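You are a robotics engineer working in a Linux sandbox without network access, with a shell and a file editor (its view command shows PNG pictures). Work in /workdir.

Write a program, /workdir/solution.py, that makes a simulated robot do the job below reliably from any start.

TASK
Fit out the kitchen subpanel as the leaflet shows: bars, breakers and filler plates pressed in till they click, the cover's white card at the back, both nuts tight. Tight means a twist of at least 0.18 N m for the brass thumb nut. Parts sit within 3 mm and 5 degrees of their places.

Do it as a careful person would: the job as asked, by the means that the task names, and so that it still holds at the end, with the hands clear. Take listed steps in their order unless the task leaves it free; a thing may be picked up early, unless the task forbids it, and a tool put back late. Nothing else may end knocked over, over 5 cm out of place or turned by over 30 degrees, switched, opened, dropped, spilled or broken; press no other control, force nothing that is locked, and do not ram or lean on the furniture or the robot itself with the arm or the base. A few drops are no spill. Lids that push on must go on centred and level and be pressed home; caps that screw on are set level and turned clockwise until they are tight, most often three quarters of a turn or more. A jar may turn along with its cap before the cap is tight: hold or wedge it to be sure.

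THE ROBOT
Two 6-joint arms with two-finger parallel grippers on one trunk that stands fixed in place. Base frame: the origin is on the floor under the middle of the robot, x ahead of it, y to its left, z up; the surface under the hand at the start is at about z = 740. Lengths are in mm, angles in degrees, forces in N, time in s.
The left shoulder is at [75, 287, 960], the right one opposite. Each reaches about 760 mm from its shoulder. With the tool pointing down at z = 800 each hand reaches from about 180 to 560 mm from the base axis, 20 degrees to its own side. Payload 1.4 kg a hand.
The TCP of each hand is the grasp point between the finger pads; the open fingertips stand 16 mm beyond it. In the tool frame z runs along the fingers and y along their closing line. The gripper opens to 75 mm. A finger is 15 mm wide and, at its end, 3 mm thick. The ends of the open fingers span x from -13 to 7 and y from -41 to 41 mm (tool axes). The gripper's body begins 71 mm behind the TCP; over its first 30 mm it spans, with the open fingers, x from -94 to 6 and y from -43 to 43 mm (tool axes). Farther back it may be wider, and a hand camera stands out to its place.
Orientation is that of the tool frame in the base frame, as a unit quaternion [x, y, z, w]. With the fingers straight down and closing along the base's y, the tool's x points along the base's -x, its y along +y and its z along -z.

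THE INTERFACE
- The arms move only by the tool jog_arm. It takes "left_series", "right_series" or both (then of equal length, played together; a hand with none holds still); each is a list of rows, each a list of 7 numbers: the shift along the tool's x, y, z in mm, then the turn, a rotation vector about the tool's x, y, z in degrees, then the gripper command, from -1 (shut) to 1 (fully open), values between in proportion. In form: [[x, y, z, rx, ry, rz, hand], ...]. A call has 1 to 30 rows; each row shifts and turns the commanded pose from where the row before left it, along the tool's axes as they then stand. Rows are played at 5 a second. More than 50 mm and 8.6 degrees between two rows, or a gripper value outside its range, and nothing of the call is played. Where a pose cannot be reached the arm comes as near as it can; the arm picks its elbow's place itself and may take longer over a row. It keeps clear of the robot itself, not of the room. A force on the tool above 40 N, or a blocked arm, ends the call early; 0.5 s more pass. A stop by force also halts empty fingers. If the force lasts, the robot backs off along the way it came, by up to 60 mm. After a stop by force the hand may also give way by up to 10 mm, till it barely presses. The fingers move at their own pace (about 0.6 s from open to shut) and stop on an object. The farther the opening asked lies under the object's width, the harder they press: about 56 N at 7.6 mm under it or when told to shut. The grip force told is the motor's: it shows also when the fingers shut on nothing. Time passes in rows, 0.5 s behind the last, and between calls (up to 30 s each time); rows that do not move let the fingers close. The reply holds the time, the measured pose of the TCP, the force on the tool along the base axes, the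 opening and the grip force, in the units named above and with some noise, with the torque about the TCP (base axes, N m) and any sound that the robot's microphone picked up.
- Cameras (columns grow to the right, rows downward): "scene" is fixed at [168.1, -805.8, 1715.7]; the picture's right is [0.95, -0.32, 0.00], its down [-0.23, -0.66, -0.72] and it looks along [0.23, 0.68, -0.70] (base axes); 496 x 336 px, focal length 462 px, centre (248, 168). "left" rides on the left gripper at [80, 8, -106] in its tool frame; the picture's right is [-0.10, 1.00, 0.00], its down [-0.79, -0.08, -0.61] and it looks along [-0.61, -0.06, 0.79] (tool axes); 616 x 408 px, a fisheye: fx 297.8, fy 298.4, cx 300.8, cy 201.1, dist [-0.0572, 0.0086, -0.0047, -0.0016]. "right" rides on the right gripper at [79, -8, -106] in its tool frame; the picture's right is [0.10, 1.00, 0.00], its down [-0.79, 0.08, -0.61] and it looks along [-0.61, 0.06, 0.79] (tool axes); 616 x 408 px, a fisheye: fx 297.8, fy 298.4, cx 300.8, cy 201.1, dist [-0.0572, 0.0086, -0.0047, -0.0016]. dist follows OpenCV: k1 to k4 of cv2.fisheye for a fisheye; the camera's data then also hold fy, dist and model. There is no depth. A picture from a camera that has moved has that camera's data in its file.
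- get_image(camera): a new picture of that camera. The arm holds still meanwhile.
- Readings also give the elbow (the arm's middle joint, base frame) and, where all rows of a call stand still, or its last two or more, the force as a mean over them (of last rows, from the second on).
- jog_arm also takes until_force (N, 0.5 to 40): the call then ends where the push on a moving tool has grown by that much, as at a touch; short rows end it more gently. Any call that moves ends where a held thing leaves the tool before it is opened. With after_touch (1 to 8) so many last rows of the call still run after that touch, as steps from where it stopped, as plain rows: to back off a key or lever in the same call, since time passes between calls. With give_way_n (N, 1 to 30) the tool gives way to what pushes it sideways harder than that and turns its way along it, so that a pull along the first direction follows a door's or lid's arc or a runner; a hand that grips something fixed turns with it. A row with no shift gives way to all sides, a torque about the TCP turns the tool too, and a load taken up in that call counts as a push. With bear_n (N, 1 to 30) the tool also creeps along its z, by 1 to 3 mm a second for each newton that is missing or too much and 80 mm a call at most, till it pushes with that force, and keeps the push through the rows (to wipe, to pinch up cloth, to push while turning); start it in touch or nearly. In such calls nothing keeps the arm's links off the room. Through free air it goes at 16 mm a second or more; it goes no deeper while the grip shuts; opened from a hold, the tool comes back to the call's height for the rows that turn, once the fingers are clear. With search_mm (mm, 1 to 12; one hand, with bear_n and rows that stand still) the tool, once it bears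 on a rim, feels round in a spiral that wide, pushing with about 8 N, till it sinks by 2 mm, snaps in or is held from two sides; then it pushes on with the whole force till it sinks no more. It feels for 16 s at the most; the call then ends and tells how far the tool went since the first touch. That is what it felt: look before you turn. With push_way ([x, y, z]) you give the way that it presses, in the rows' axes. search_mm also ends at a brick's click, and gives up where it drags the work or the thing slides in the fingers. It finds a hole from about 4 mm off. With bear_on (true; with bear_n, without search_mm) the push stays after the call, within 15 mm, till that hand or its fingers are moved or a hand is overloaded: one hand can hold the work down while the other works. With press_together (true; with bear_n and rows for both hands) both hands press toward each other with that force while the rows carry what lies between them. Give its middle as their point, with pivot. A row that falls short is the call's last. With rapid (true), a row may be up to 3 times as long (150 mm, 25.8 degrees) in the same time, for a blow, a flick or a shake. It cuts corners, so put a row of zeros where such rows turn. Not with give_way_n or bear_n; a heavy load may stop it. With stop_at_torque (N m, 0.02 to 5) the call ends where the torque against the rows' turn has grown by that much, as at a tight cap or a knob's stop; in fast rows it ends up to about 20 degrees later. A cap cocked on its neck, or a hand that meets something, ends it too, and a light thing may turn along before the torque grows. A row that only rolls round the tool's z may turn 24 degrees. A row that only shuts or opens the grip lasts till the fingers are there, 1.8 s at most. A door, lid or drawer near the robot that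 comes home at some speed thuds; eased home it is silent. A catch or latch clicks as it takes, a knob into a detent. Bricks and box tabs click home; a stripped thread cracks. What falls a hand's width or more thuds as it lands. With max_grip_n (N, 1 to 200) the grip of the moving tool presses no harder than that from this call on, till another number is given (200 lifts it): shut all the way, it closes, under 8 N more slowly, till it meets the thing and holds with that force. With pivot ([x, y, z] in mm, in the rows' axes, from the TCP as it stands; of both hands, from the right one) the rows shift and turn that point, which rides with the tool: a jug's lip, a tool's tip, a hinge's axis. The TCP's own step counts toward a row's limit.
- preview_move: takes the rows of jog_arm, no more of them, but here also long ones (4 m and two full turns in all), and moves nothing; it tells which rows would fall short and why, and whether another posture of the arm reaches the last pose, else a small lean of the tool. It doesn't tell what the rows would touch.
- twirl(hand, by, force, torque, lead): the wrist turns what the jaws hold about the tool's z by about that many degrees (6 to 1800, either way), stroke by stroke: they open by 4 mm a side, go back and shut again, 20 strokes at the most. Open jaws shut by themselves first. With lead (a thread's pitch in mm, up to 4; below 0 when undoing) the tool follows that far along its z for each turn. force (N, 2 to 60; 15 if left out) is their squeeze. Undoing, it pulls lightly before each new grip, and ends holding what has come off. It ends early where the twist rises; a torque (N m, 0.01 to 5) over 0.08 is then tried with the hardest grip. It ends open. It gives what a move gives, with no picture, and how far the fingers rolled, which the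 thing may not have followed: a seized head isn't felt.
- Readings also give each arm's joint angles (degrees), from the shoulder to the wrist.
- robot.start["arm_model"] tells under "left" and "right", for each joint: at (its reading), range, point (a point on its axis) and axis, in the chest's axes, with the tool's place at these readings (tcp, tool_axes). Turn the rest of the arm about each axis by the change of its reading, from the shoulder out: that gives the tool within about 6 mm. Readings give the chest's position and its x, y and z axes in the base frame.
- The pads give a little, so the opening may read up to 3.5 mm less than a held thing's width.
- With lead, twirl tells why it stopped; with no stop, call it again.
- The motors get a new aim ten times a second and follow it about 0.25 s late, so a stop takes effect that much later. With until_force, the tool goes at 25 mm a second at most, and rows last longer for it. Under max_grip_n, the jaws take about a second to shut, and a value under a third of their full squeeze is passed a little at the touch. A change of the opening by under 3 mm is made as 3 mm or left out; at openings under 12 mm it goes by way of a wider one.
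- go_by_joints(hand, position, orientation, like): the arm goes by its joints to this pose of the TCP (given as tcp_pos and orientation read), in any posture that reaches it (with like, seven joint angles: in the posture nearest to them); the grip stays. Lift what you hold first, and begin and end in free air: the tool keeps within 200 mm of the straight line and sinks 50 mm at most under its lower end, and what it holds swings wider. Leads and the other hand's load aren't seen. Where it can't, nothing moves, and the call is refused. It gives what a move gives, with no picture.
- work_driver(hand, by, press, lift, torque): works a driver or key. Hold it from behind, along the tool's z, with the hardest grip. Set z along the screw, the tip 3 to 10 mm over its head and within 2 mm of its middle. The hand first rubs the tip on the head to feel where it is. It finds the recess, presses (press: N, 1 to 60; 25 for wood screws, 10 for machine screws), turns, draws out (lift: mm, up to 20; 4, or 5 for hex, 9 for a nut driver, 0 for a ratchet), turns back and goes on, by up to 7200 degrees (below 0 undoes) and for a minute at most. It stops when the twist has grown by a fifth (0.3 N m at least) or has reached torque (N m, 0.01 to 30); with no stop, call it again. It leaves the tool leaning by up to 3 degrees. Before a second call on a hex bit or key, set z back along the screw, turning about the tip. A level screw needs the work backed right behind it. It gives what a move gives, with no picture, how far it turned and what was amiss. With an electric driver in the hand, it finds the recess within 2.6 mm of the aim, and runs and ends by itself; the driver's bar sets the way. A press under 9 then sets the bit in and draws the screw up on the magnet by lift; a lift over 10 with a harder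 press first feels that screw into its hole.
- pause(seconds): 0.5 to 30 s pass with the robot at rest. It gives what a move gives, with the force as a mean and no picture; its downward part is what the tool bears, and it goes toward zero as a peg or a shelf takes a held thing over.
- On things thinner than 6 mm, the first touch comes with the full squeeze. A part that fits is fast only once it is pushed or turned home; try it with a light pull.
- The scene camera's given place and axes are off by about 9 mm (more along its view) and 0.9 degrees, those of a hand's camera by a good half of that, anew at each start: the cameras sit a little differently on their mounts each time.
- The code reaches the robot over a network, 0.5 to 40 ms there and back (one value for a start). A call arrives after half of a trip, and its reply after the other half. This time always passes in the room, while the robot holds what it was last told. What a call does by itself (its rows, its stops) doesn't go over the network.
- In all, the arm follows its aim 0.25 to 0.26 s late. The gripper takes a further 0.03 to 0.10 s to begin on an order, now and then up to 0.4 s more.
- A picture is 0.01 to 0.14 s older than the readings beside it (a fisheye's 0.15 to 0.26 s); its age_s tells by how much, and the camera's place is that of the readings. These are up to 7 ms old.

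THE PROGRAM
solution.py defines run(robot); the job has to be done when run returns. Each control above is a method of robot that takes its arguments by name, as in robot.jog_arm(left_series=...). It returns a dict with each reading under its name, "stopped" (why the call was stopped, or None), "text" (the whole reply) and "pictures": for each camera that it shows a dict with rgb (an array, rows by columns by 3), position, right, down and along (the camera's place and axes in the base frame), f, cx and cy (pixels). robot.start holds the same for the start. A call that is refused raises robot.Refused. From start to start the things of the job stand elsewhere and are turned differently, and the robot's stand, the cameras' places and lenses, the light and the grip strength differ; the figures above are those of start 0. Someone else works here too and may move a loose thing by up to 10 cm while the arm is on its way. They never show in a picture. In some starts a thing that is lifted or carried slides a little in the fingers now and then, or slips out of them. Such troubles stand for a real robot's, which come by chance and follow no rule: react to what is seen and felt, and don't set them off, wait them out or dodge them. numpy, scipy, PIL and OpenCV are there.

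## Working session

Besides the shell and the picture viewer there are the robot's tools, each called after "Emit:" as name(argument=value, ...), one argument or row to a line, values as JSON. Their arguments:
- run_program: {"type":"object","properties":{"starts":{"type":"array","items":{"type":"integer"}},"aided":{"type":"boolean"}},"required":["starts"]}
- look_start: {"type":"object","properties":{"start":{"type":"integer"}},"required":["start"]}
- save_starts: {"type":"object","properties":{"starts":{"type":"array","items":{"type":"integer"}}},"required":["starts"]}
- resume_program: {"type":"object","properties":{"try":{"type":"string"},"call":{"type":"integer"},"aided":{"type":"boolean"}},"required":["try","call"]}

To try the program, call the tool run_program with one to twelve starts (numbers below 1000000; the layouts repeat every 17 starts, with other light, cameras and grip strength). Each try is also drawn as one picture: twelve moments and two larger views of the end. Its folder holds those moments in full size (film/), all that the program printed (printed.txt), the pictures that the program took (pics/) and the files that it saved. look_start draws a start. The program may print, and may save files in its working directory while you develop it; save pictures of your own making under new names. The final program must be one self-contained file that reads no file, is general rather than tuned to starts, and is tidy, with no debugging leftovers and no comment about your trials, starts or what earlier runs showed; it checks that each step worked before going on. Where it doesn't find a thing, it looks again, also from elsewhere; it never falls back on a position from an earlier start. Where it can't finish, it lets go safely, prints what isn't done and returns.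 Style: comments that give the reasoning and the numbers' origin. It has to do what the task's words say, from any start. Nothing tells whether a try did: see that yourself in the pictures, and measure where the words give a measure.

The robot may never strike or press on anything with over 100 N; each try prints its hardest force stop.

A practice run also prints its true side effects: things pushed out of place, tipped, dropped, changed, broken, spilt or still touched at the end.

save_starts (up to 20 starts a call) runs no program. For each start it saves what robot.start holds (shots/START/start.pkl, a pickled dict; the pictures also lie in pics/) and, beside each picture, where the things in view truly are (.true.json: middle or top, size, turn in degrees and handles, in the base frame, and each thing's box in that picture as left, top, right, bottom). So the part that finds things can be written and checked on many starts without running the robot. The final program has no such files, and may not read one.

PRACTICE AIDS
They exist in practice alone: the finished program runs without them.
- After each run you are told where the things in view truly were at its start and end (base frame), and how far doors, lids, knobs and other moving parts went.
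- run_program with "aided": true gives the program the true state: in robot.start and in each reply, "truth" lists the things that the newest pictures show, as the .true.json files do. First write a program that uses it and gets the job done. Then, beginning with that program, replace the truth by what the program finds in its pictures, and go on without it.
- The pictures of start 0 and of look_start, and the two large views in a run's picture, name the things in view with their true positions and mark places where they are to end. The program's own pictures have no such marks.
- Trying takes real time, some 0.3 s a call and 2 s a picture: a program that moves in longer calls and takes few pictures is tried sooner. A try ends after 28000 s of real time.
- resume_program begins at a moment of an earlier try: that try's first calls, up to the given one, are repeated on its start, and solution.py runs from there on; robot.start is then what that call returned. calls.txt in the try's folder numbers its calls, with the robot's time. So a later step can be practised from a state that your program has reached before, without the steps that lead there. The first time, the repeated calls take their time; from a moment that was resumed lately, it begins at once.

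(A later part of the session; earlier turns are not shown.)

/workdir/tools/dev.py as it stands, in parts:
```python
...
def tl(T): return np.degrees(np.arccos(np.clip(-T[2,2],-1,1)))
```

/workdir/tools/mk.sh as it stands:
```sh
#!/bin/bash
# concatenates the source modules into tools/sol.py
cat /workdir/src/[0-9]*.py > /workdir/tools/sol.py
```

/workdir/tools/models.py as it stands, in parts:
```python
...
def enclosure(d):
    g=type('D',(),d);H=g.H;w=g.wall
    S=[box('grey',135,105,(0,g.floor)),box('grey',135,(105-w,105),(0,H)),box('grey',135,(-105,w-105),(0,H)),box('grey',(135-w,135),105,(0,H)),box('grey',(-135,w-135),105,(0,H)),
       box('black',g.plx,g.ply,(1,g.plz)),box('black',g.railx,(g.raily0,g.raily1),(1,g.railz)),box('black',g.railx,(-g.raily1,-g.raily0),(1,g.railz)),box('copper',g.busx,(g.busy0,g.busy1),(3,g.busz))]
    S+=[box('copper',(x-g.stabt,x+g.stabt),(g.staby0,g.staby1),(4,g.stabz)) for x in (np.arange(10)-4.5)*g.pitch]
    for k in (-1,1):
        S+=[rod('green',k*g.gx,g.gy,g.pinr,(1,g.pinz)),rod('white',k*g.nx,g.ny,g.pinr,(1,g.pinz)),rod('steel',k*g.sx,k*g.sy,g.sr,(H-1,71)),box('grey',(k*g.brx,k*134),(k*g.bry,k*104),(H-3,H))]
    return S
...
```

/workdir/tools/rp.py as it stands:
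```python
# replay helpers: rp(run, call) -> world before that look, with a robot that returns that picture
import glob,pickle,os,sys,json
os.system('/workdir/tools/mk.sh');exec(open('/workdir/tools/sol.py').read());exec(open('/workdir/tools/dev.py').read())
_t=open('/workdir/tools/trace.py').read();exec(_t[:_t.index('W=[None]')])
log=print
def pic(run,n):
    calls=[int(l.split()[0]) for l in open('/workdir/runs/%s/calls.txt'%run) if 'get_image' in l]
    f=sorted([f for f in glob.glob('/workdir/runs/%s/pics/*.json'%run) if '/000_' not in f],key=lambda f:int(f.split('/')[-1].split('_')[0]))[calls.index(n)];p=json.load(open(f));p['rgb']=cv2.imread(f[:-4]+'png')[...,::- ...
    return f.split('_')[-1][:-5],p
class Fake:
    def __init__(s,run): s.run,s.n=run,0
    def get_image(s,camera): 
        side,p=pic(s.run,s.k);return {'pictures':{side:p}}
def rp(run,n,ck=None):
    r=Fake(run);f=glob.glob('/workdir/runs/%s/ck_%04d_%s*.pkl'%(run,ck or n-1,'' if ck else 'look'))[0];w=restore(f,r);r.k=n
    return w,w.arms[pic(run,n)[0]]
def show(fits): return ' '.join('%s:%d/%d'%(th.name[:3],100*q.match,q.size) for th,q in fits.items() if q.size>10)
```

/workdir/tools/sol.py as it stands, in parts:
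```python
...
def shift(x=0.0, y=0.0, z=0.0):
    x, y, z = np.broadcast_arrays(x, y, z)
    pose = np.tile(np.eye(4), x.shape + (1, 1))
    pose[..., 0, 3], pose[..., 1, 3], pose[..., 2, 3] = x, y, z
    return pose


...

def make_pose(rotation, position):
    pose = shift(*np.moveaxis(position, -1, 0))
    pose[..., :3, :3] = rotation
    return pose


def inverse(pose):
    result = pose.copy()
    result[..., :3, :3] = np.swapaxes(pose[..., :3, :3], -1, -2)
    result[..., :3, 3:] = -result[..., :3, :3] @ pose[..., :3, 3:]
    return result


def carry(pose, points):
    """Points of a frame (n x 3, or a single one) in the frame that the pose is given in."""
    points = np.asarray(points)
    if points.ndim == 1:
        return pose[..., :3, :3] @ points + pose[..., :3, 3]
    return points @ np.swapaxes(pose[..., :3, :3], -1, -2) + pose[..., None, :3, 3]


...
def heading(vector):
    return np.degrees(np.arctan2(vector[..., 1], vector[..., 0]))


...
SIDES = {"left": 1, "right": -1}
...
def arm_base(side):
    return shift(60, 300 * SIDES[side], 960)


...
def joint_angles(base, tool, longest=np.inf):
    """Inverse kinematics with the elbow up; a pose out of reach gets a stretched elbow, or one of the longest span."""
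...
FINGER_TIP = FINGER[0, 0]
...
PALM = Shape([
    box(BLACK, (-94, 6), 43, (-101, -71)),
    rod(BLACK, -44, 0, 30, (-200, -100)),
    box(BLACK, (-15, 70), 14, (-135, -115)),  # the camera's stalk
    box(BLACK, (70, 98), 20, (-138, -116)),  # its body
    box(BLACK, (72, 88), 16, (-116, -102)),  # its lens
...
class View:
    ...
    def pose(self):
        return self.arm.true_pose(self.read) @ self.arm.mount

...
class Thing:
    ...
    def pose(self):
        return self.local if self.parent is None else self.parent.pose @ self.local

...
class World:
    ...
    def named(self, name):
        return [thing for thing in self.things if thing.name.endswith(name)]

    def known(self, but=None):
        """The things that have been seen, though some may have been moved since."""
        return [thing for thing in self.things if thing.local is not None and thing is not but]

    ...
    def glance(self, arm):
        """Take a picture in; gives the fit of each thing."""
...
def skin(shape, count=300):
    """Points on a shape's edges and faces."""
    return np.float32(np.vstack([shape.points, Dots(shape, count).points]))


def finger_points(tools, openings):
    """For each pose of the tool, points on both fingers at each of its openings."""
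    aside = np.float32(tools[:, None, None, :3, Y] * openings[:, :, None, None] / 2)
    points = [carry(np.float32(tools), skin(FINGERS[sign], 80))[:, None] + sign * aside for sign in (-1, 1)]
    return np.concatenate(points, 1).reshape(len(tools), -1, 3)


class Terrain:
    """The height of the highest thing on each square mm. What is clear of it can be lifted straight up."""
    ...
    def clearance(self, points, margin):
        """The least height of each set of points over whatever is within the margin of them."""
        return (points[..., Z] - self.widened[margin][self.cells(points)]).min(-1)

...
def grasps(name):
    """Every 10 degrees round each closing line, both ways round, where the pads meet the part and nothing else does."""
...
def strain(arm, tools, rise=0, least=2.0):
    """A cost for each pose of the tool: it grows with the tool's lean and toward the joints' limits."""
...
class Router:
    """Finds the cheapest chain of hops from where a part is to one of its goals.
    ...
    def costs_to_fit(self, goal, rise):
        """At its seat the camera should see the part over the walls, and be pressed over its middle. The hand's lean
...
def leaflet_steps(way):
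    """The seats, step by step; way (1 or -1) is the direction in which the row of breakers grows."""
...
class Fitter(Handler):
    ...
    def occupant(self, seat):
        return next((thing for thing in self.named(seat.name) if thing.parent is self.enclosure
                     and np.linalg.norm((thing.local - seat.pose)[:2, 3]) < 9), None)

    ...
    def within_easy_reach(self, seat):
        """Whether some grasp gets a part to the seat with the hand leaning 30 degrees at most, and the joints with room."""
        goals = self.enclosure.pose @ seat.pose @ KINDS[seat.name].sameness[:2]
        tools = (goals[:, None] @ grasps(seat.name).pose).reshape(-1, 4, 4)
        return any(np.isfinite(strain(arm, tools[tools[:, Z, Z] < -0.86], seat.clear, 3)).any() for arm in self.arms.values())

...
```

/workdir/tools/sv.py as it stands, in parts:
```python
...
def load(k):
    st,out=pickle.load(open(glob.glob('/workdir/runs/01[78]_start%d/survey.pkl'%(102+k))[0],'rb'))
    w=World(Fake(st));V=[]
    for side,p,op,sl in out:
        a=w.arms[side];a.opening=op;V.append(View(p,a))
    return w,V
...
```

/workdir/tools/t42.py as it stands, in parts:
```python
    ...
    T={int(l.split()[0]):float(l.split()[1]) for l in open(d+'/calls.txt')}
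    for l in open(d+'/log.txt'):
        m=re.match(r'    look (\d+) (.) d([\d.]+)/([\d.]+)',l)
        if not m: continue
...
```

```bash
cd /workdir/tools; cat > t60.py <<'E'
# vision correction size against elbow angle
exec(open('rp.py').read())
import re
rows=[]
for d in sorted(glob.glob('/workdir/runs/030_start*')+glob.glob('/workdir/runs/029_start*')):
    L=open(d+'/log.txt').read().split('\n');calls=[int(l.split()[0]) for l in open(d+'/calls.txt') if 'get_image' in l]
    F=sorted([f for f in glob.glob(d+'/pics/*.json') if '/000_' not in f],key=lambda f:int(f.split('/')[-1].split('_')[0]))
    if 'start30' in d: continue
    for i,l in enumerate(L):
        m=re.match(r'    look (\d+) (.) d([\d.]+)/([\d.]+)',l)
        if not m: continue
        p=json.load(open(F[calls.index(int(m[1]))]));side='left' if m[2]=='l' else 'right';s=SIDES[side]
        axes=[[-0.0975*s,-0.787,-0.6093],[0.9952,-0.0777*s,-0.0592*s],[-0.0008*s,-0.612,0.7908]];M=make_pose(Rotation.from_matrix(axes).as_matrix(),(79.6,7.9*s,-105.7))
        R=make_pose(Rotation.from_matrix(np.array([p['right'],p['down'],p['along']]).T).as_matrix(),p['position'])@inverse(M)
        rows.append((joint_angles(arm_base(side),R)[2],float(m[3]),'RETAKE' in L[i-1]))
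r=np.array(rows)
for a,b in ((-80,-58),(-58,-55),(-55,-52),(-52,-49),(-49,-46),(-46,-42),(-42,-35),(-35,-20),(-20,0),(0,90)):
    k=(r[:,0]>=a)&(r[:,0]<b);print(a,b,k.sum(),np.percentile(r[k,1],[50,90,99]) if k.any() else '',int(r[k,2].sum()))
E
python3 t60.py; cat > /tmp/q.py <<'E'
exec(open('rp.py').read())
for run,n in (('030_start17',994),('030_start17',1026),('030_start17',1050),('030_start23',669),('030_start23',694),('030_start25',961),('030_start31',883),('029_start15',689),('029_start10',737),('029_start9',893)):
    try: w,a=rp(run,n)
    except Exception as e: print(run,n,e);continue
    w.glance(a);th=a.held;r=Router(w,th,collections.Counter());seat=[s for s in leaflet_steps(1)[4] if not Fitter.occupant(w,s)][0]
    for g in w.enclosure.pose@seat.pose@th.kind.sameness:
        T=g@r.grasps.pose[-1:];st=strain(a,T,18,1.2)
        if tl(T[0])>45: continue
        p=finger_points(T,np.linspace(r.grasps.width[-1:],r.openings[-1:],3).T)
        print(run,n,'tilt%.0f'%tl(T[0]),st,'fingers',r.terrain.clearance(p,1),r.terrain.clearance(p,4),'palm',r.terrain.clearance(carry(T,skin(PALM,500)),10),'tip z',carry(r.grasps.pose[-1],(0,0,FINGER_TIP)),r.costs_to_fit(g,18)[:,-1])
E
python3 /tmp/q.py
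```

```text
-80 -58 23 [0.9 3.2 6. ] 2
-58 -55 11 [ 2.6  9.9 14.6] 2
-55 -52 52 [1.6 2.8 4.2] 0
-52 -49 186 [1.1 2.2 3.5] 0
-49 -46 115 [1.  2.3 4.5] 0
-46 -42 100 [1.  1.9 3.1] 0
-42 -35 213 [1.1 2.2 4.5] 1
-35 -20 574 [1.1 2.1 3.3] 0
-20 0 680 [0.9 1.8 2.7] 0
0 90 1187 [0.9 1.8 3. ] 0
030_start17 994 tilt19 [inf] fingers [-0.5] [-4.9] palm [63.2] tip z [-0.8  0.   8. ] [inf inf]
030_start17 994 tilt19 [0.4] fingers [-0.4] [-0.5] palm [57.8] tip z [-0.8  0.   8. ] [inf inf]
030_start17 1026 tilt9 [0.1] fingers [-0.4] [-5.4] palm [53.8] tip z [-1.1 -0.1  7.2] [inf inf]
030_start17 1026 tilt9 [0.] fingers [-0.2] [-0.2] palm [56.5] tip z [-1.1 -0.1  7.2] [inf inf]
030_start17 1050 tilt21 [inf] fingers [-0.2] [-4.2] palm [62.6] tip z [-0.6 -0.1  8.5] [inf inf]
030_start17 1050 tilt20 [0.3] fingers [-0.2] [-0.2] palm [57.3] tip z [-0.6 -0.1  8.5] [inf inf]
030_start23 669 tilt30 [0.2] fingers [0.2] [0.2] palm [39.3] tip z [-0.8  0.  10.4] [inf inf]
030_start23 669 tilt31 [inf] fingers [0.3] [-1.3] palm [35.1] tip z [-0.8  0.  10.4] [ 1. inf]
030_start23 694 tilt9 [0.] fingers [-0.1] [-5.2] palm [47.7] tip z [ 0.3 -0.1  7.8] [inf inf]
030_start23 694 tilt10 [0.3] fingers [-0.1] [-5.1] palm [53.] tip z [ 0.3 -0.1  7.8] [inf inf]
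030_start25 961 tilt9 [inf] fingers [-0.2] [-1.2] palm [68.] tip z [0.9 0.3 8.3] [inf inf]
030_start25 961 tilt10 [0.] fingers [-0.2] [-0.3] palm [67.6] tip z [0.9 0.3 8.3] [inf inf]
030_start31 883 tilt10 [inf] fingers [-1.1] [-1.9] palm [66.7] tip z [-1.1  0.3  6.4] [inf inf]
030_start31 883 tilt9 [0.] fingers [-1.3] [-1.4] palm [60.3] tip z [-1.1  0.3  6.4] [inf inf]
029_start15 689 tilt30 [0.1] fingers [-1.7] [-6.4] palm [35.4] tip z [-1.7  0.2  8. ] [inf inf]
029_start15 689 tilt30 [inf] fingers [-1.8] [-8.8] palm [41.3] tip z [-1.7  0.2  8. ] [inf inf]
029_start10 737 tilt31 [inf] fingers [-0.9] [-2.7] palm [37.4] tip z [-0.7 -0.   8.8] [inf inf]
029_start10 737 tilt30 [0.1] fingers [-0.8] [-2.4] palm [35.1] tip z [-0.7 -0.   8.8] [inf inf]
029_start9 893 tilt31 [inf] fingers [-0.6] [-2.7] palm [34.2] tip z [0.8 0.1 9.5] [inf inf]
029_start9 893 tilt31 [0.1] fingers [-0.7] [-0.7] palm [36.5] tip z [0.8 0.1 9.5] [inf inf]
```

```bash
cd /workdir; for s in 31 17 20 23 25; do echo == $s; sed -n '/INSTALL filler/,$p' runs/030_start$s/log.txt | grep "press\|insert\|SETB\|snap" | cut -c1-120; done; sed -n '/INSTALL nut/,/SETBACK/p' runs/030_start23/log.txt | cut -c1-210 | head -32
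```

```text
== 31
  insert [829 t1364 c259] tilt30
      ! 840  heard: snap
  insert [904 t1460 c273] tilt9
      ! 913  heard: snap
== 17
  insert [970 t1572 c276] tilt10
      ! 980  heard: snap
    press 24 moved [-0.6 -1.4 -0.8] [-1.  1.  0.] True
 SETBACK [1016 t1645 c285] the hand didn't get down
  insert [1077 t1729 c296] tilt12
      ! 1087  heard: snap
    press 24 moved [ 0.5  1.2 -1.3] [-0.  0. -1.] True
== 20
  insert [912 t1503 c228] tilt11
      ! 924  heard: snap
    press 24 moved [-0.   0.4 -1.4] [-3.  1. -1.] True
  insert [964 t1575 c237] tilt11
      ! 976  heard: snap
    press 24 moved [ 0.3  0.4 -2.3] [-2.  1. -1.] True
== 23
  insert [714 t1242 c215] tilt10
      ! 724  heard: snap
    press 24 moved [-1.  -0.1 -4.9] [-0. -1. -3.] True
  insert [738 t1282 c219] tilt11
    press 24 moved [ 0.4 -1.  -0. ] [-1.  0.  1.] False
    press 30 moved [-0.2  0.3  1.3] [-0. -0.  0.] False
      ! 758  heard: snap
    press 24 moved [-0.2 -0.1 -1. ] [-1. -1. -0.] True
== 25
  insert [981 t1612 c250] tilt9
    press 24 moved [-0.1  0.5 -0.3] [-0. -1.  2.] False
    press 30 moved [-0.1 -0.4 -0. ] [ 1. -1.  0.] False
      ! 1010  heard: snap
    press 24 moved [-1.1  0.6 -4.5] [-2. -0. -4.] True
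  insert [1045 t1708 c264] tilt9
      ! 1057  heard: snap
    press 24 moved [-0.4 -0.7 -1.9] [ 1. -0. -1.] True
INSTALL nut [358 t577 c147] 403MB
  plan 0.4s nut [536. -25. 752.] yaw-4 tilt91 left fam6 tilt51>40 skew0 FINAL
  take [358 t577 c148]
    look 360 l d1.6/0.1 enc:84/85 
    follow nut
    look 362 l d1.8/0.1 enc:62/138 car:44/33 
    look 364 l d3.3/0.4 cov:49/50 enc:53/172 
    down [ 1.6  2.5  0.  -0.6  0.2  0.3] [2. 1. 2.]
    follow nut
    look 371 l d0.6/0.3 enc:76/99 nut:69/29 hand[ 0.7 -4.3 -0.1 -2.3 -0.   0.1]
  took True w25.2/25.2 [-4.8  0.7 -2.7  0.  -2.5 -0. ]
  plan 0.0s nut [529. -20. 851.] yaw5 tilt91 left fam-1 tilt49>43 skew0 FINAL
  insert [371 t597 c151] tilt43
    look 373 l d0.8/0.3 nut:57/28 fil:38/21 fil:40/17 hand[-0.2  0.   0.7  0.1  0.1 -0. ] rel[-4.   1.2 61.1 -0.   1.3 -0.5] F[ 0.  0. -1.] TRUE[ 3.9  3.1 54. ] 87.0/3
    look 376 l d0.5/0.1 nut:57/27 hand[-0.1  0.3 -1.1 -0.3 -0.1 -0. ] rel[-0.6 -0.3 31.  -0.3  0.2 -0.1] F[ 1. -1.  1.] TRUE[-0.3  1.5 24. ] 88.0/2
    look 378 l d0.7/0.1 nut:60/27 hand[ 0.   0.  -0.1  0.   0.   0. ] rel[ 1.2  0.7 25.3 -0.  -0.3  0.1] F[-1.  0. -0.] TRUE[-0.4 -0.5 19. ] 88.0/3
    look 380 l d0.9/0.1 nut:58/27 hand[-0.  -0.  -0.1 -0.  -0.  -0. ] rel[ 0.5  0.2 21.4 -0.1 -0.1 -0.1] F[ 0. -1.  0.] TRUE[-0.4  0.5 15. ] 88.0/3
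    look 382 l d1.4/0.4 nut:41/27 hand[ 0.2 -0.3  0.9  0.3  0.1  0. ] rel[ 0.9 -0.7 12.9  2.7 -0.1  1.5] F[-1.  6.  8.] TRUE[ 0.  -1.4  5. ] -89.0/0
    look 386 l d0.6/0.1 nut:47/27 hand[-0.1  0.  -0.1 -0.1 -0.  -0. ] rel[-1.2 -0.9 28.5  0.8 -0.1  0.7] F[ 1.  0. -1.] TRUE[ 1.2  0.5 21. ] -90.0/0
    look 388 l d0.7/0.1 nut:42/27 hand[-0.  -0.   0.1 -0.  -0.  -0. ] rel[-0.6  0.1 25.4  0.1  0.3  0.1] F[0. 1. 1.] TRUE[ 2.1 -0.5 17. ] -90.0/1
    look 390 l d1.1/0.3 nut:42/27 hand[-0.  -0.2 -0.2 -0.1 -0.  -0. ] rel[ 0.1  0.6 18.8  2.2 -0.7  1.5] F[ 0.  5. 10.] TRUE[ 1.1 -0.5 11. ] -89.0/4
    look 394 l d0.6/0.1 nut:40/27 hand[-0. -0.  0.  0.  0. -0.] rel[-1.3 -1.1 27.  -0.1  0.   0.1] F[ 1.  1. -0.] TRUE[ 0.3  1.6 19. ] -90.0/6
    look 396 l d0.6/0.1 nut:41/27 hand[-0.  -0.   0.1 -0.  -0.  -0. ] rel[-0.8  1.  23.3 -0.5  0.3 -0.3] F[-1.  0. -0.] TRUE[ 2.1 -0.5 15. ] 89.0/6
    look 398 l d1.0/0.4 nut:47/27 hand[ 0.1 -1.  -0.9 -0.1 -0.   0. ] rel[ 0.1  3.2 17.   3.2 -1.1  2. ] F[ 0.  5. 10.] TRUE[ 3.  -1.6 11. ] -89.0/16
    look 402 l d0.6/0.1 nut:46/27 hand[-0.  -0.2  0.   0.   0.  -0. ] rel[ 1.8 -2.6 26.   0.  -0.5 -0.3] F[ 0.  0. -1.] TRUE[-2.9 -0.2 19. ] 89.0/20
    look 404 l d0.9/0.0 nut:49/27 hand[ 0.   0.  -0.1 -0.  -0.   0. ] rel[-0.8 -2.3 22.5 -0.7  0.4 -0.5] F[ 1.  1. -1.] TRUE[-0.7  1.7 16. ] 88.0/21
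    look 406 l d0.5/0.2 nut:47/27 hand[-0.   0.1 -0.1 -0.  -0.  -0. ] rel[ 1.5  1.1 20.7  0.5 -0.2  0.2] F[0. 0. 1.] TRUE[ 1.  -1.5 14. ] 89.0/19
    look 408 l d0.5/0.1 nut:48/27 hand[ 0.   0.  -0.1 -0.   0.   0. ] rel[ 1.3  1.9 19.6  0.8 -0.3  0.3] F[-1. -1.  1.] TRUE[ 2.  -1.5 13. ] 89.0/19
    look 410 l d0.5/0.1 nut:49/27 hand[-0.  0. -0.  0.  0. -0.] rel[ 1.   2.2 18.4  1.1 -0.4  0.3] F[-2. -2.  0.] TRUE[ 2.  -1.5 12. ] 89.0/19
    look 412 l d0.3/0.1 nut:47/27 hand[ 0.1 -0.5 -0.   0.   0.   0. ] rel[ 1.1  2.2 17.3  0.8 -0.3  0. ] F[-1. -2.  1.] TRUE[ 2.  -1.5 11. ] 89.0/19
    look 415 l d1.6/0.2 nut:46/27 hand[-0.1  0.3  0.5  0.   0.  -0. ] rel[ 1.7 -4.8 26.7 -0.9  0.1 -0. ] F[ 0.  0. -0.] TRUE[-4.8  1.  19. ] 89.0/21
    look 417 l d1.0/0.1 nut:46/27 hand[-0.   0.1 -0.2 -0.  -0.   0. ] rel[ 1.3 -1.6 22.6 -0.3 -0.1 -0.2] F[ 0. -0. -0.] TRUE[-1.9 -0.3 16. ] 89.0/20
```

```bash
cd /workdir; for s in 030_start20 030_start25 030_start31 029_start16; do echo == $s; sed -n '/INSTALL cover/,/INSTALL nut/p' runs/$s/log.txt | grep -v "^    look\|follow" | cut -c1-150; done; sed -n '/PULLED/=' runs/030_start30/log.txt | head -1; sed -n '/FETCH \[140/,/INSTALL neutral/p' runs/030_start30/log.txt
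```

```text
== 030_start20
INSTALL cover [569 t848 c169] 355MB
  plan 0.1s cover [504. 458. 753.] yaw94 tilt0 left fam0 tilt10>10 skew0 FINAL
  take [569 t848 c169]
    down [-1.5  0.4 -1.  -0.2 -0.2 -0.2] [-0.  1.  0.]
  took True w20.9/21.2 [ 2.   0.9  2.7 -7.4  6.3  0.6]
  plan 0.0s cover [497. 461. 822.] yaw95 tilt11 left fam-1 tilt9>18 skew0 [496. 455. 740.] up1.0
  set_down [580 t862 c172]
    down [-1.9 -3.2 -0.8  0.8 -0.4 -0.5] [-1.  0. -2.]
  lies cover [500. 457. 753.] yaw-154 tilt0 [-4.  -0.8  0.  -0.2 -0.1  1. ]
  plan 0.0s cover [500. 457. 753.] yaw-154 tilt0 left fam2 tilt0>0 skew0 FINAL
  take [596 t886 c175]
    down [ 0.1 -0.9  1.2  0.1  0.1  0.2] [-0.  1.  0.]
  took True w20.3/21.2 [-0.  -0.3 -1.4  0.3  0.  -0.2]
  plan 0.0s cover [479. 448. 840.] yaw-154 tilt5 left fam-1 tilt5>0 skew0 FINAL
  insert [605 t900 c176] tilt0
INSTALL nut [623 t925 c185] 355MB
== 030_start25
INSTALL cover [567 t867 c173] 320MB
  plan 0.1s cover [507. 571. 752.] yaw-107 tilt0 left fam1 tilt20>20 skew0 FINAL
  take [567 t867 c173]
    down [ 0.9  0.1  0.  -0.1 -0.1 -0.1] [-1. -1.  0.]
  took True w20.8/21.2 [-1.5 -0.4  1.7  6.1 -3.8 -1. ]
  plan 0.0s cover [492. 561. 818.] yaw-107 tilt11 left fam-1 tilt18>17 skew0 [467. 568. 740.] up1.0
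  set_down [578 t880 c177]
    down [-0.6  1.2 -0.8 -0.  -0.1  0.3] [-0.  0. -3.]
  lies cover [474. 571. 753.] yaw-140 tilt0 [-6.6  2.3 -0.   0.1 -0.  -0. ]
  plan 0.0s cover [474. 571. 753.] yaw-140 tilt0 left fam2 tilt10>10 skew0 FINAL
  take [592 t899 c180]
    down [ 0.1  0.3  0.6 -0.  -0.  -0.2] [-2. -1.  1.]
  took True w20.6/21.2 [ 1.3  0.9 -0.4 -5.   0.7 -0.4]
  plan 0.0s cover [459. 560. 827.] yaw-139 tilt9 left fam-1 tilt10>11 skew0 FINAL
  insert [602 t915 c182] tilt11
INSTALL nut [619 t948 c190] 320MB
== 030_start31
INSTALL cover [468 t708 c185] 385MB
  plan 0.1s cover [466. 604. 753.] yaw8 tilt0 left fam4 tilt10>10 skew0 FINAL
  take [468 t708 c185]
    down [-0.8 -2.4  1.7  0.4 -0.1 -0.2] [-0.  0. -0.]
  took True w20.4/21.2 [ 2.1 -0.9 -2.1  4.4  9.6  1. ]
  plan 0.0s cover [447. 591. 829.] yaw8 tilt13 left fam-1 tilt10>4 skew0 [388. 606. 740.] up1.0
  set_down [481 t722 c187]
    down [-0.7  0.5 -0.9 -0.3  0.  -0.1] [-2. -0. -3.]
  lies cover [391. 607. 753.] yaw115 tilt0 [-0.4 -2.7  0.1  0.1 -0.1  0.1]
  plan 0.0s cover [391. 607. 753.] yaw115 tilt0 left fam2 tilt10>10 skew0 FINAL
  take [497 t746 c191]
    down [ 0.1  1.6 -0.1 -0.3 -0.1 -0. ] [0. 0. 0.]
  took True w20.5/21.2 [-0.1  0.7 -1.8 -4.8 -1.9  0.1]
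  plan 0.0s cover [381. 607. 836.] yaw115 tilt6 left fam-1 tilt8>9 skew0 FINAL
  insert [508 t758 c192] tilt9
INSTALL nut [539 t801 c209] 385MB
== 029_start16
INSTALL cover [526 t888 c181] 393MB
  plan 0.1s cover [478. 614. 752.] yaw-109 tilt0 left fam2 tilt20>20 skew0 FINAL
  take [526 t888 c181]
    down [-0.3  0.   0.1 -0.2 -0.   0.1] [-2. -1.  0.]
  took True w20.7/21.2 [-0.5 -1.2 -0.9  4.6 -0.   1.4]
  plan 0.0s cover [483. 605. 821.] yaw-109 tilt8 left fam-1 tilt16>21 skew0 [400. 513. 740.] up1.0
  set_down [538 t902 c184]
    down [ 1.1  1.6 -0.2 -0.6  0.2 -0. ] [ 5.  5. -3.]
  lies cover [400. 514. 753.] yaw50 tilt0 [ 0.7  1.2 -0.1  0.2 -0.2 -0.2]
  plan 0.0s cover [400. 514. 753.] yaw50 tilt0 left fam2 tilt10>10 skew0 FINAL
  take [555 t929 c187]
    down [-0.7  0.7 -1.  -0.2 -0.  -0.1] [-1.  0.  0.]
  took True w20.7/21.2 [ 0.2 -0.9 -0.4  5.2 -0.8 -0.2]
  plan 0.0s cover [384. 500. 836.] yaw50 tilt10 left fam-1 tilt10>10 skew0 FINAL
  insert [564 t943 c189] tilt10
INSTALL nut [594 t985 c205] 393MB
65
FETCH [140 t289 c89] nut [461.  29. 757.] yaw-54 tilt0
    look 142 l d1.1/0.1 enc:78/271 fil:49/55 
    look 144 l d1.0/0.2 enc:80/278 fil:32/35 
    down [-0.4 -0.7  0.4 -0.  -0.  -0.1] [-0.  0.  0.]
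    look 151 l d1.4/0.3 enc:78/241 fil:48/54 fil:47/15 
PULLED [152 t306 c91] [ 0.2 -0.4  0.5 -0.1 -0.1 -0.2]
    look 154 l d0.8/0.1 enc:77/256 
    look 156 l d0.6/0.1 enc:78/278 fil:34/33 
    down [ 0.8  1.   0.5 -0.3  0.3 -0. ] [-0.  0.  0.]
    look 163 l d0.9/0.2 enc:78/252 fil:47/54 fil:46/16 
PULLED [164 t321 c93] [-0.   0.   0.1 -0.  -0.  -0. ]
INSTALL neutral bar [164 t321 c93] 333MB
```

```bash
cd /workdir/tools; cat > /tmp/q.py <<'E'
exec(open('rp.py').read())
w,a=rp('030_start30',142);E=w.enclosure;print(E.pose[:3,3],heading(E.pose[:3,0]),a.base[:3,3])
around=Terrain([o for o in w.known() if o.root is not E]);foot=carry(E.pose,skin(E.shape))
way=-E.pose[:3,1]*(1,1,0)
for L in range(10,60,5):
    blockers=[o.name for o in w.known(E) if Terrain([o]).clearance(foot+L*way,4)<-2]
    E0=E.local;E.local=shift(*L*way)@E0
    seats=sum(leaflet_steps(1),[]);print(L,blockers,[s.name for s in seats if not Fitter.within_easy_reach(w,s)])
    th=w.named('neutral bar')[0];th.local=shift(500,-400,740);r=Router(w,th,collections.Counter());print(np.min([r.costs_to_fit(g,12) for g in E.pose@seats[0].pose@th.kind.sameness]));th.local=None
    E.local=E0
print(w.named('black breaker')[0].middle)
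E
python3 /tmp/q.py
```

```text
[520.1 251.1 739. ] -83.85009543354492 [ 60. 300. 960.]
10 [] []
0.5569538833632788
15 [] []
0.3963228939789295
20 [] []
0.29765280679170575
25 [] []
0.23262127545718334
30 [] []
0.18765818404414134
35 [] []
0.1438430550316634
40 [] []
0.11218933809896706
45 ['black breaker'] []
0.0888243931092956
50 ['black breaker'] []
0.07120864567221165
55 ['black breaker'] []
0.05769400060748376
[336.   94.6 763.8]
```

```bash
cd /workdir; grep PULLED runs/*/log.txt | cut -c1-150 | head -20; sed -n 140,152p runs/030_start30/calls.txt; cat src/10_geometry.py | sed -n 1,75p
```

```text
runs/030_start30/log.txt:PULLED [152 t306 c91] [ 0.2 -0.4  0.5 -0.1 -0.1 -0.2]
runs/030_start30/log.txt:PULLED [164 t321 c93] [-0.   0.   0.1 -0.  -0.  -0. ]
140 289.4 s get_image
141 293.3 s jog_arm
142 293.3 s get_image
143 295.1 s jog_arm
144 295.1 s get_image
145 296.8 s jog_arm
146 297.9 s jog_arm
147 300.7 s jog_arm
148 301.6 s jog_arm
149 302.9 s jog_arm
150 304.3 s jog_arm
151 304.3 s get_image
152 306.3 s jog_arm
import collections
import functools
import itertools
import re

import cv2
import numpy as np
from scipy.spatial import ConvexHull
from scipy.spatial.transform import Rotation

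# ---------------------------------------------------------------------------------------------
# Poses (4 x 4 matrices, mm and degrees; most helpers take stacks of them as well)
# ---------------------------------------------------------------------------------------------

X, Y, Z = 0, 1, 2
TABLE = 740.0  # height of the bench top in the base frame, from the robot's description


def shift(x=0.0, y=0.0, z=0.0):
    x, y, z = np.broadcast_arrays(x, y, z)
    pose = np.tile(np.eye(4), x.shape + (1, 1))
    pose[..., 0, 3], pose[..., 1, 3], pose[..., 2, 3] = x, y, z
    return pose


def turn(axis, degrees):
    angle = np.radians(degrees)
    i, j = (axis + 1) % 3, (axis + 2) % 3
    pose = np.tile(np.eye(4), np.shape(angle) + (1, 1))
    pose[..., i, i] = pose[..., j, j] = np.cos(angle)
    pose[..., j, i] = np.sin(angle)
    pose[..., i, j] = -pose[..., j, i]
    return pose


def make_pose(rotation, position):
    pose = shift(*np.moveaxis(position, -1, 0))
    pose[..., :3, :3] = rotation
    return pose


def inverse(pose):
    result = pose.copy()
    result[..., :3, :3] = np.swapaxes(pose[..., :3, :3], -1, -2)
    result[..., :3, 3:] = -result[..., :3, :3] @ pose[..., :3, 3:]
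    return result


def carry(pose, points):
    """Points of a frame (n x 3, or a single one) in the frame that the pose is given in."""
    points = np.asarray(points)
    if points.ndim == 1:
        return pose[..., :3, :3] @ points + pose[..., :3, 3]
    return points @ np.swapaxes(pose[..., :3, :3], -1, -2) + pose[..., None, :3, 3]


def nudge(step, about=(0.0, 0.0, 0.0)):
    """The motion made of a shift step[:3] and a turn step[3:] (radians) round a point."""
    rotation = Rotation.from_rotvec(step[..., 3:].reshape(-1, 3)).as_matrix().reshape(*step.shape[:-1], 3, 3)
    return make_pose(rotation, step[..., :3] + about - rotation @ about)


def step_of(motion, about=(0.0, 0.0, 0.0)):
    """The inverse of nudge."""
    return np.r_[carry(motion, about) - about, Rotation.from_matrix(motion[:3, :3]).as_rotvec()]


def gap(a, b, about=(0.0, 0.0, 0.0)):
    """Distance (mm) and angle (degrees) between two poses, at a point of their frame."""
    step = step_of(inverse(a) @ b, about)
    return np.linalg.norm(step[:3]), np.degrees(np.linalg.norm(step[3:]))


def between(start, end, mm, degrees):
    """Poses on the straight way to the end, no farther apart than that."""
```

```bash
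cd /workdir; ls; wc -l src/*.py; cat tools/mk.sh tools/mkd.sh; cat tools/ed.py; ls runs | tail -12
```

```text
pics
runs
shots
solution.py
src
src_bak1
src_bak2
src_bak3
src_bak4
src_bak5
start0
tools
v
   153 src/10_geometry.py
   100 src/20_shapes.py
   118 src/30_models.py
   226 src/40_vision.py
   172 src/45_search.py
   133 src/50_belief.py
   235 src/60_arm.py
   282 src/70_world.py
   327 src/80_plan.py
   276 src/85_handle.py
   316 src/90_job.py
  2338 total
#!/bin/bash
# concatenates the source modules into tools/sol.py
cat /workdir/src/[0-9]*.py > /workdir/tools/sol.py
#!/bin/bash
# solution.py = modules + dev tracing (+ extra files)
/workdir/tools/mk.sh; cat /workdir/tools/sol.py /workdir/tools/dev.py /workdir/tools/trace.py "$@" > /workdir/solution.py; python3 -c "exec(open('/workdir/solution.py').read())"
# tiny edit helper: ed(file).rep(old,new).between(start,end,new).save()
class ed:
    def __init__(s,n):
        import glob;s.p=glob.glob('/workdir/src/%s*.py'%n)[0] if n[0].isdigit() else '/workdir/tools/'+n;s.t=open(s.p).read()
    def rep(s,a,b,n=1):
        assert s.t.count(a)>=1 and (n==0 or s.t.count(a)==n),(s.t.count(a),a);s.t=s.t.replace(a,b);return s
    def between(s,a,b,new):
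        i=s.t.index(a);j=s.t.index(b,i+1) if b else len(s.t);s.t=s.t[:i]+new+s.t[j:];return s
    def save(s): open(s.p,'w').write(s.t)
029_start12
029_start13
029_start14
029_start15
029_start16
029_start9
030_start17
030_start20
030_start23
030_start25
030_start30
030_start31
```

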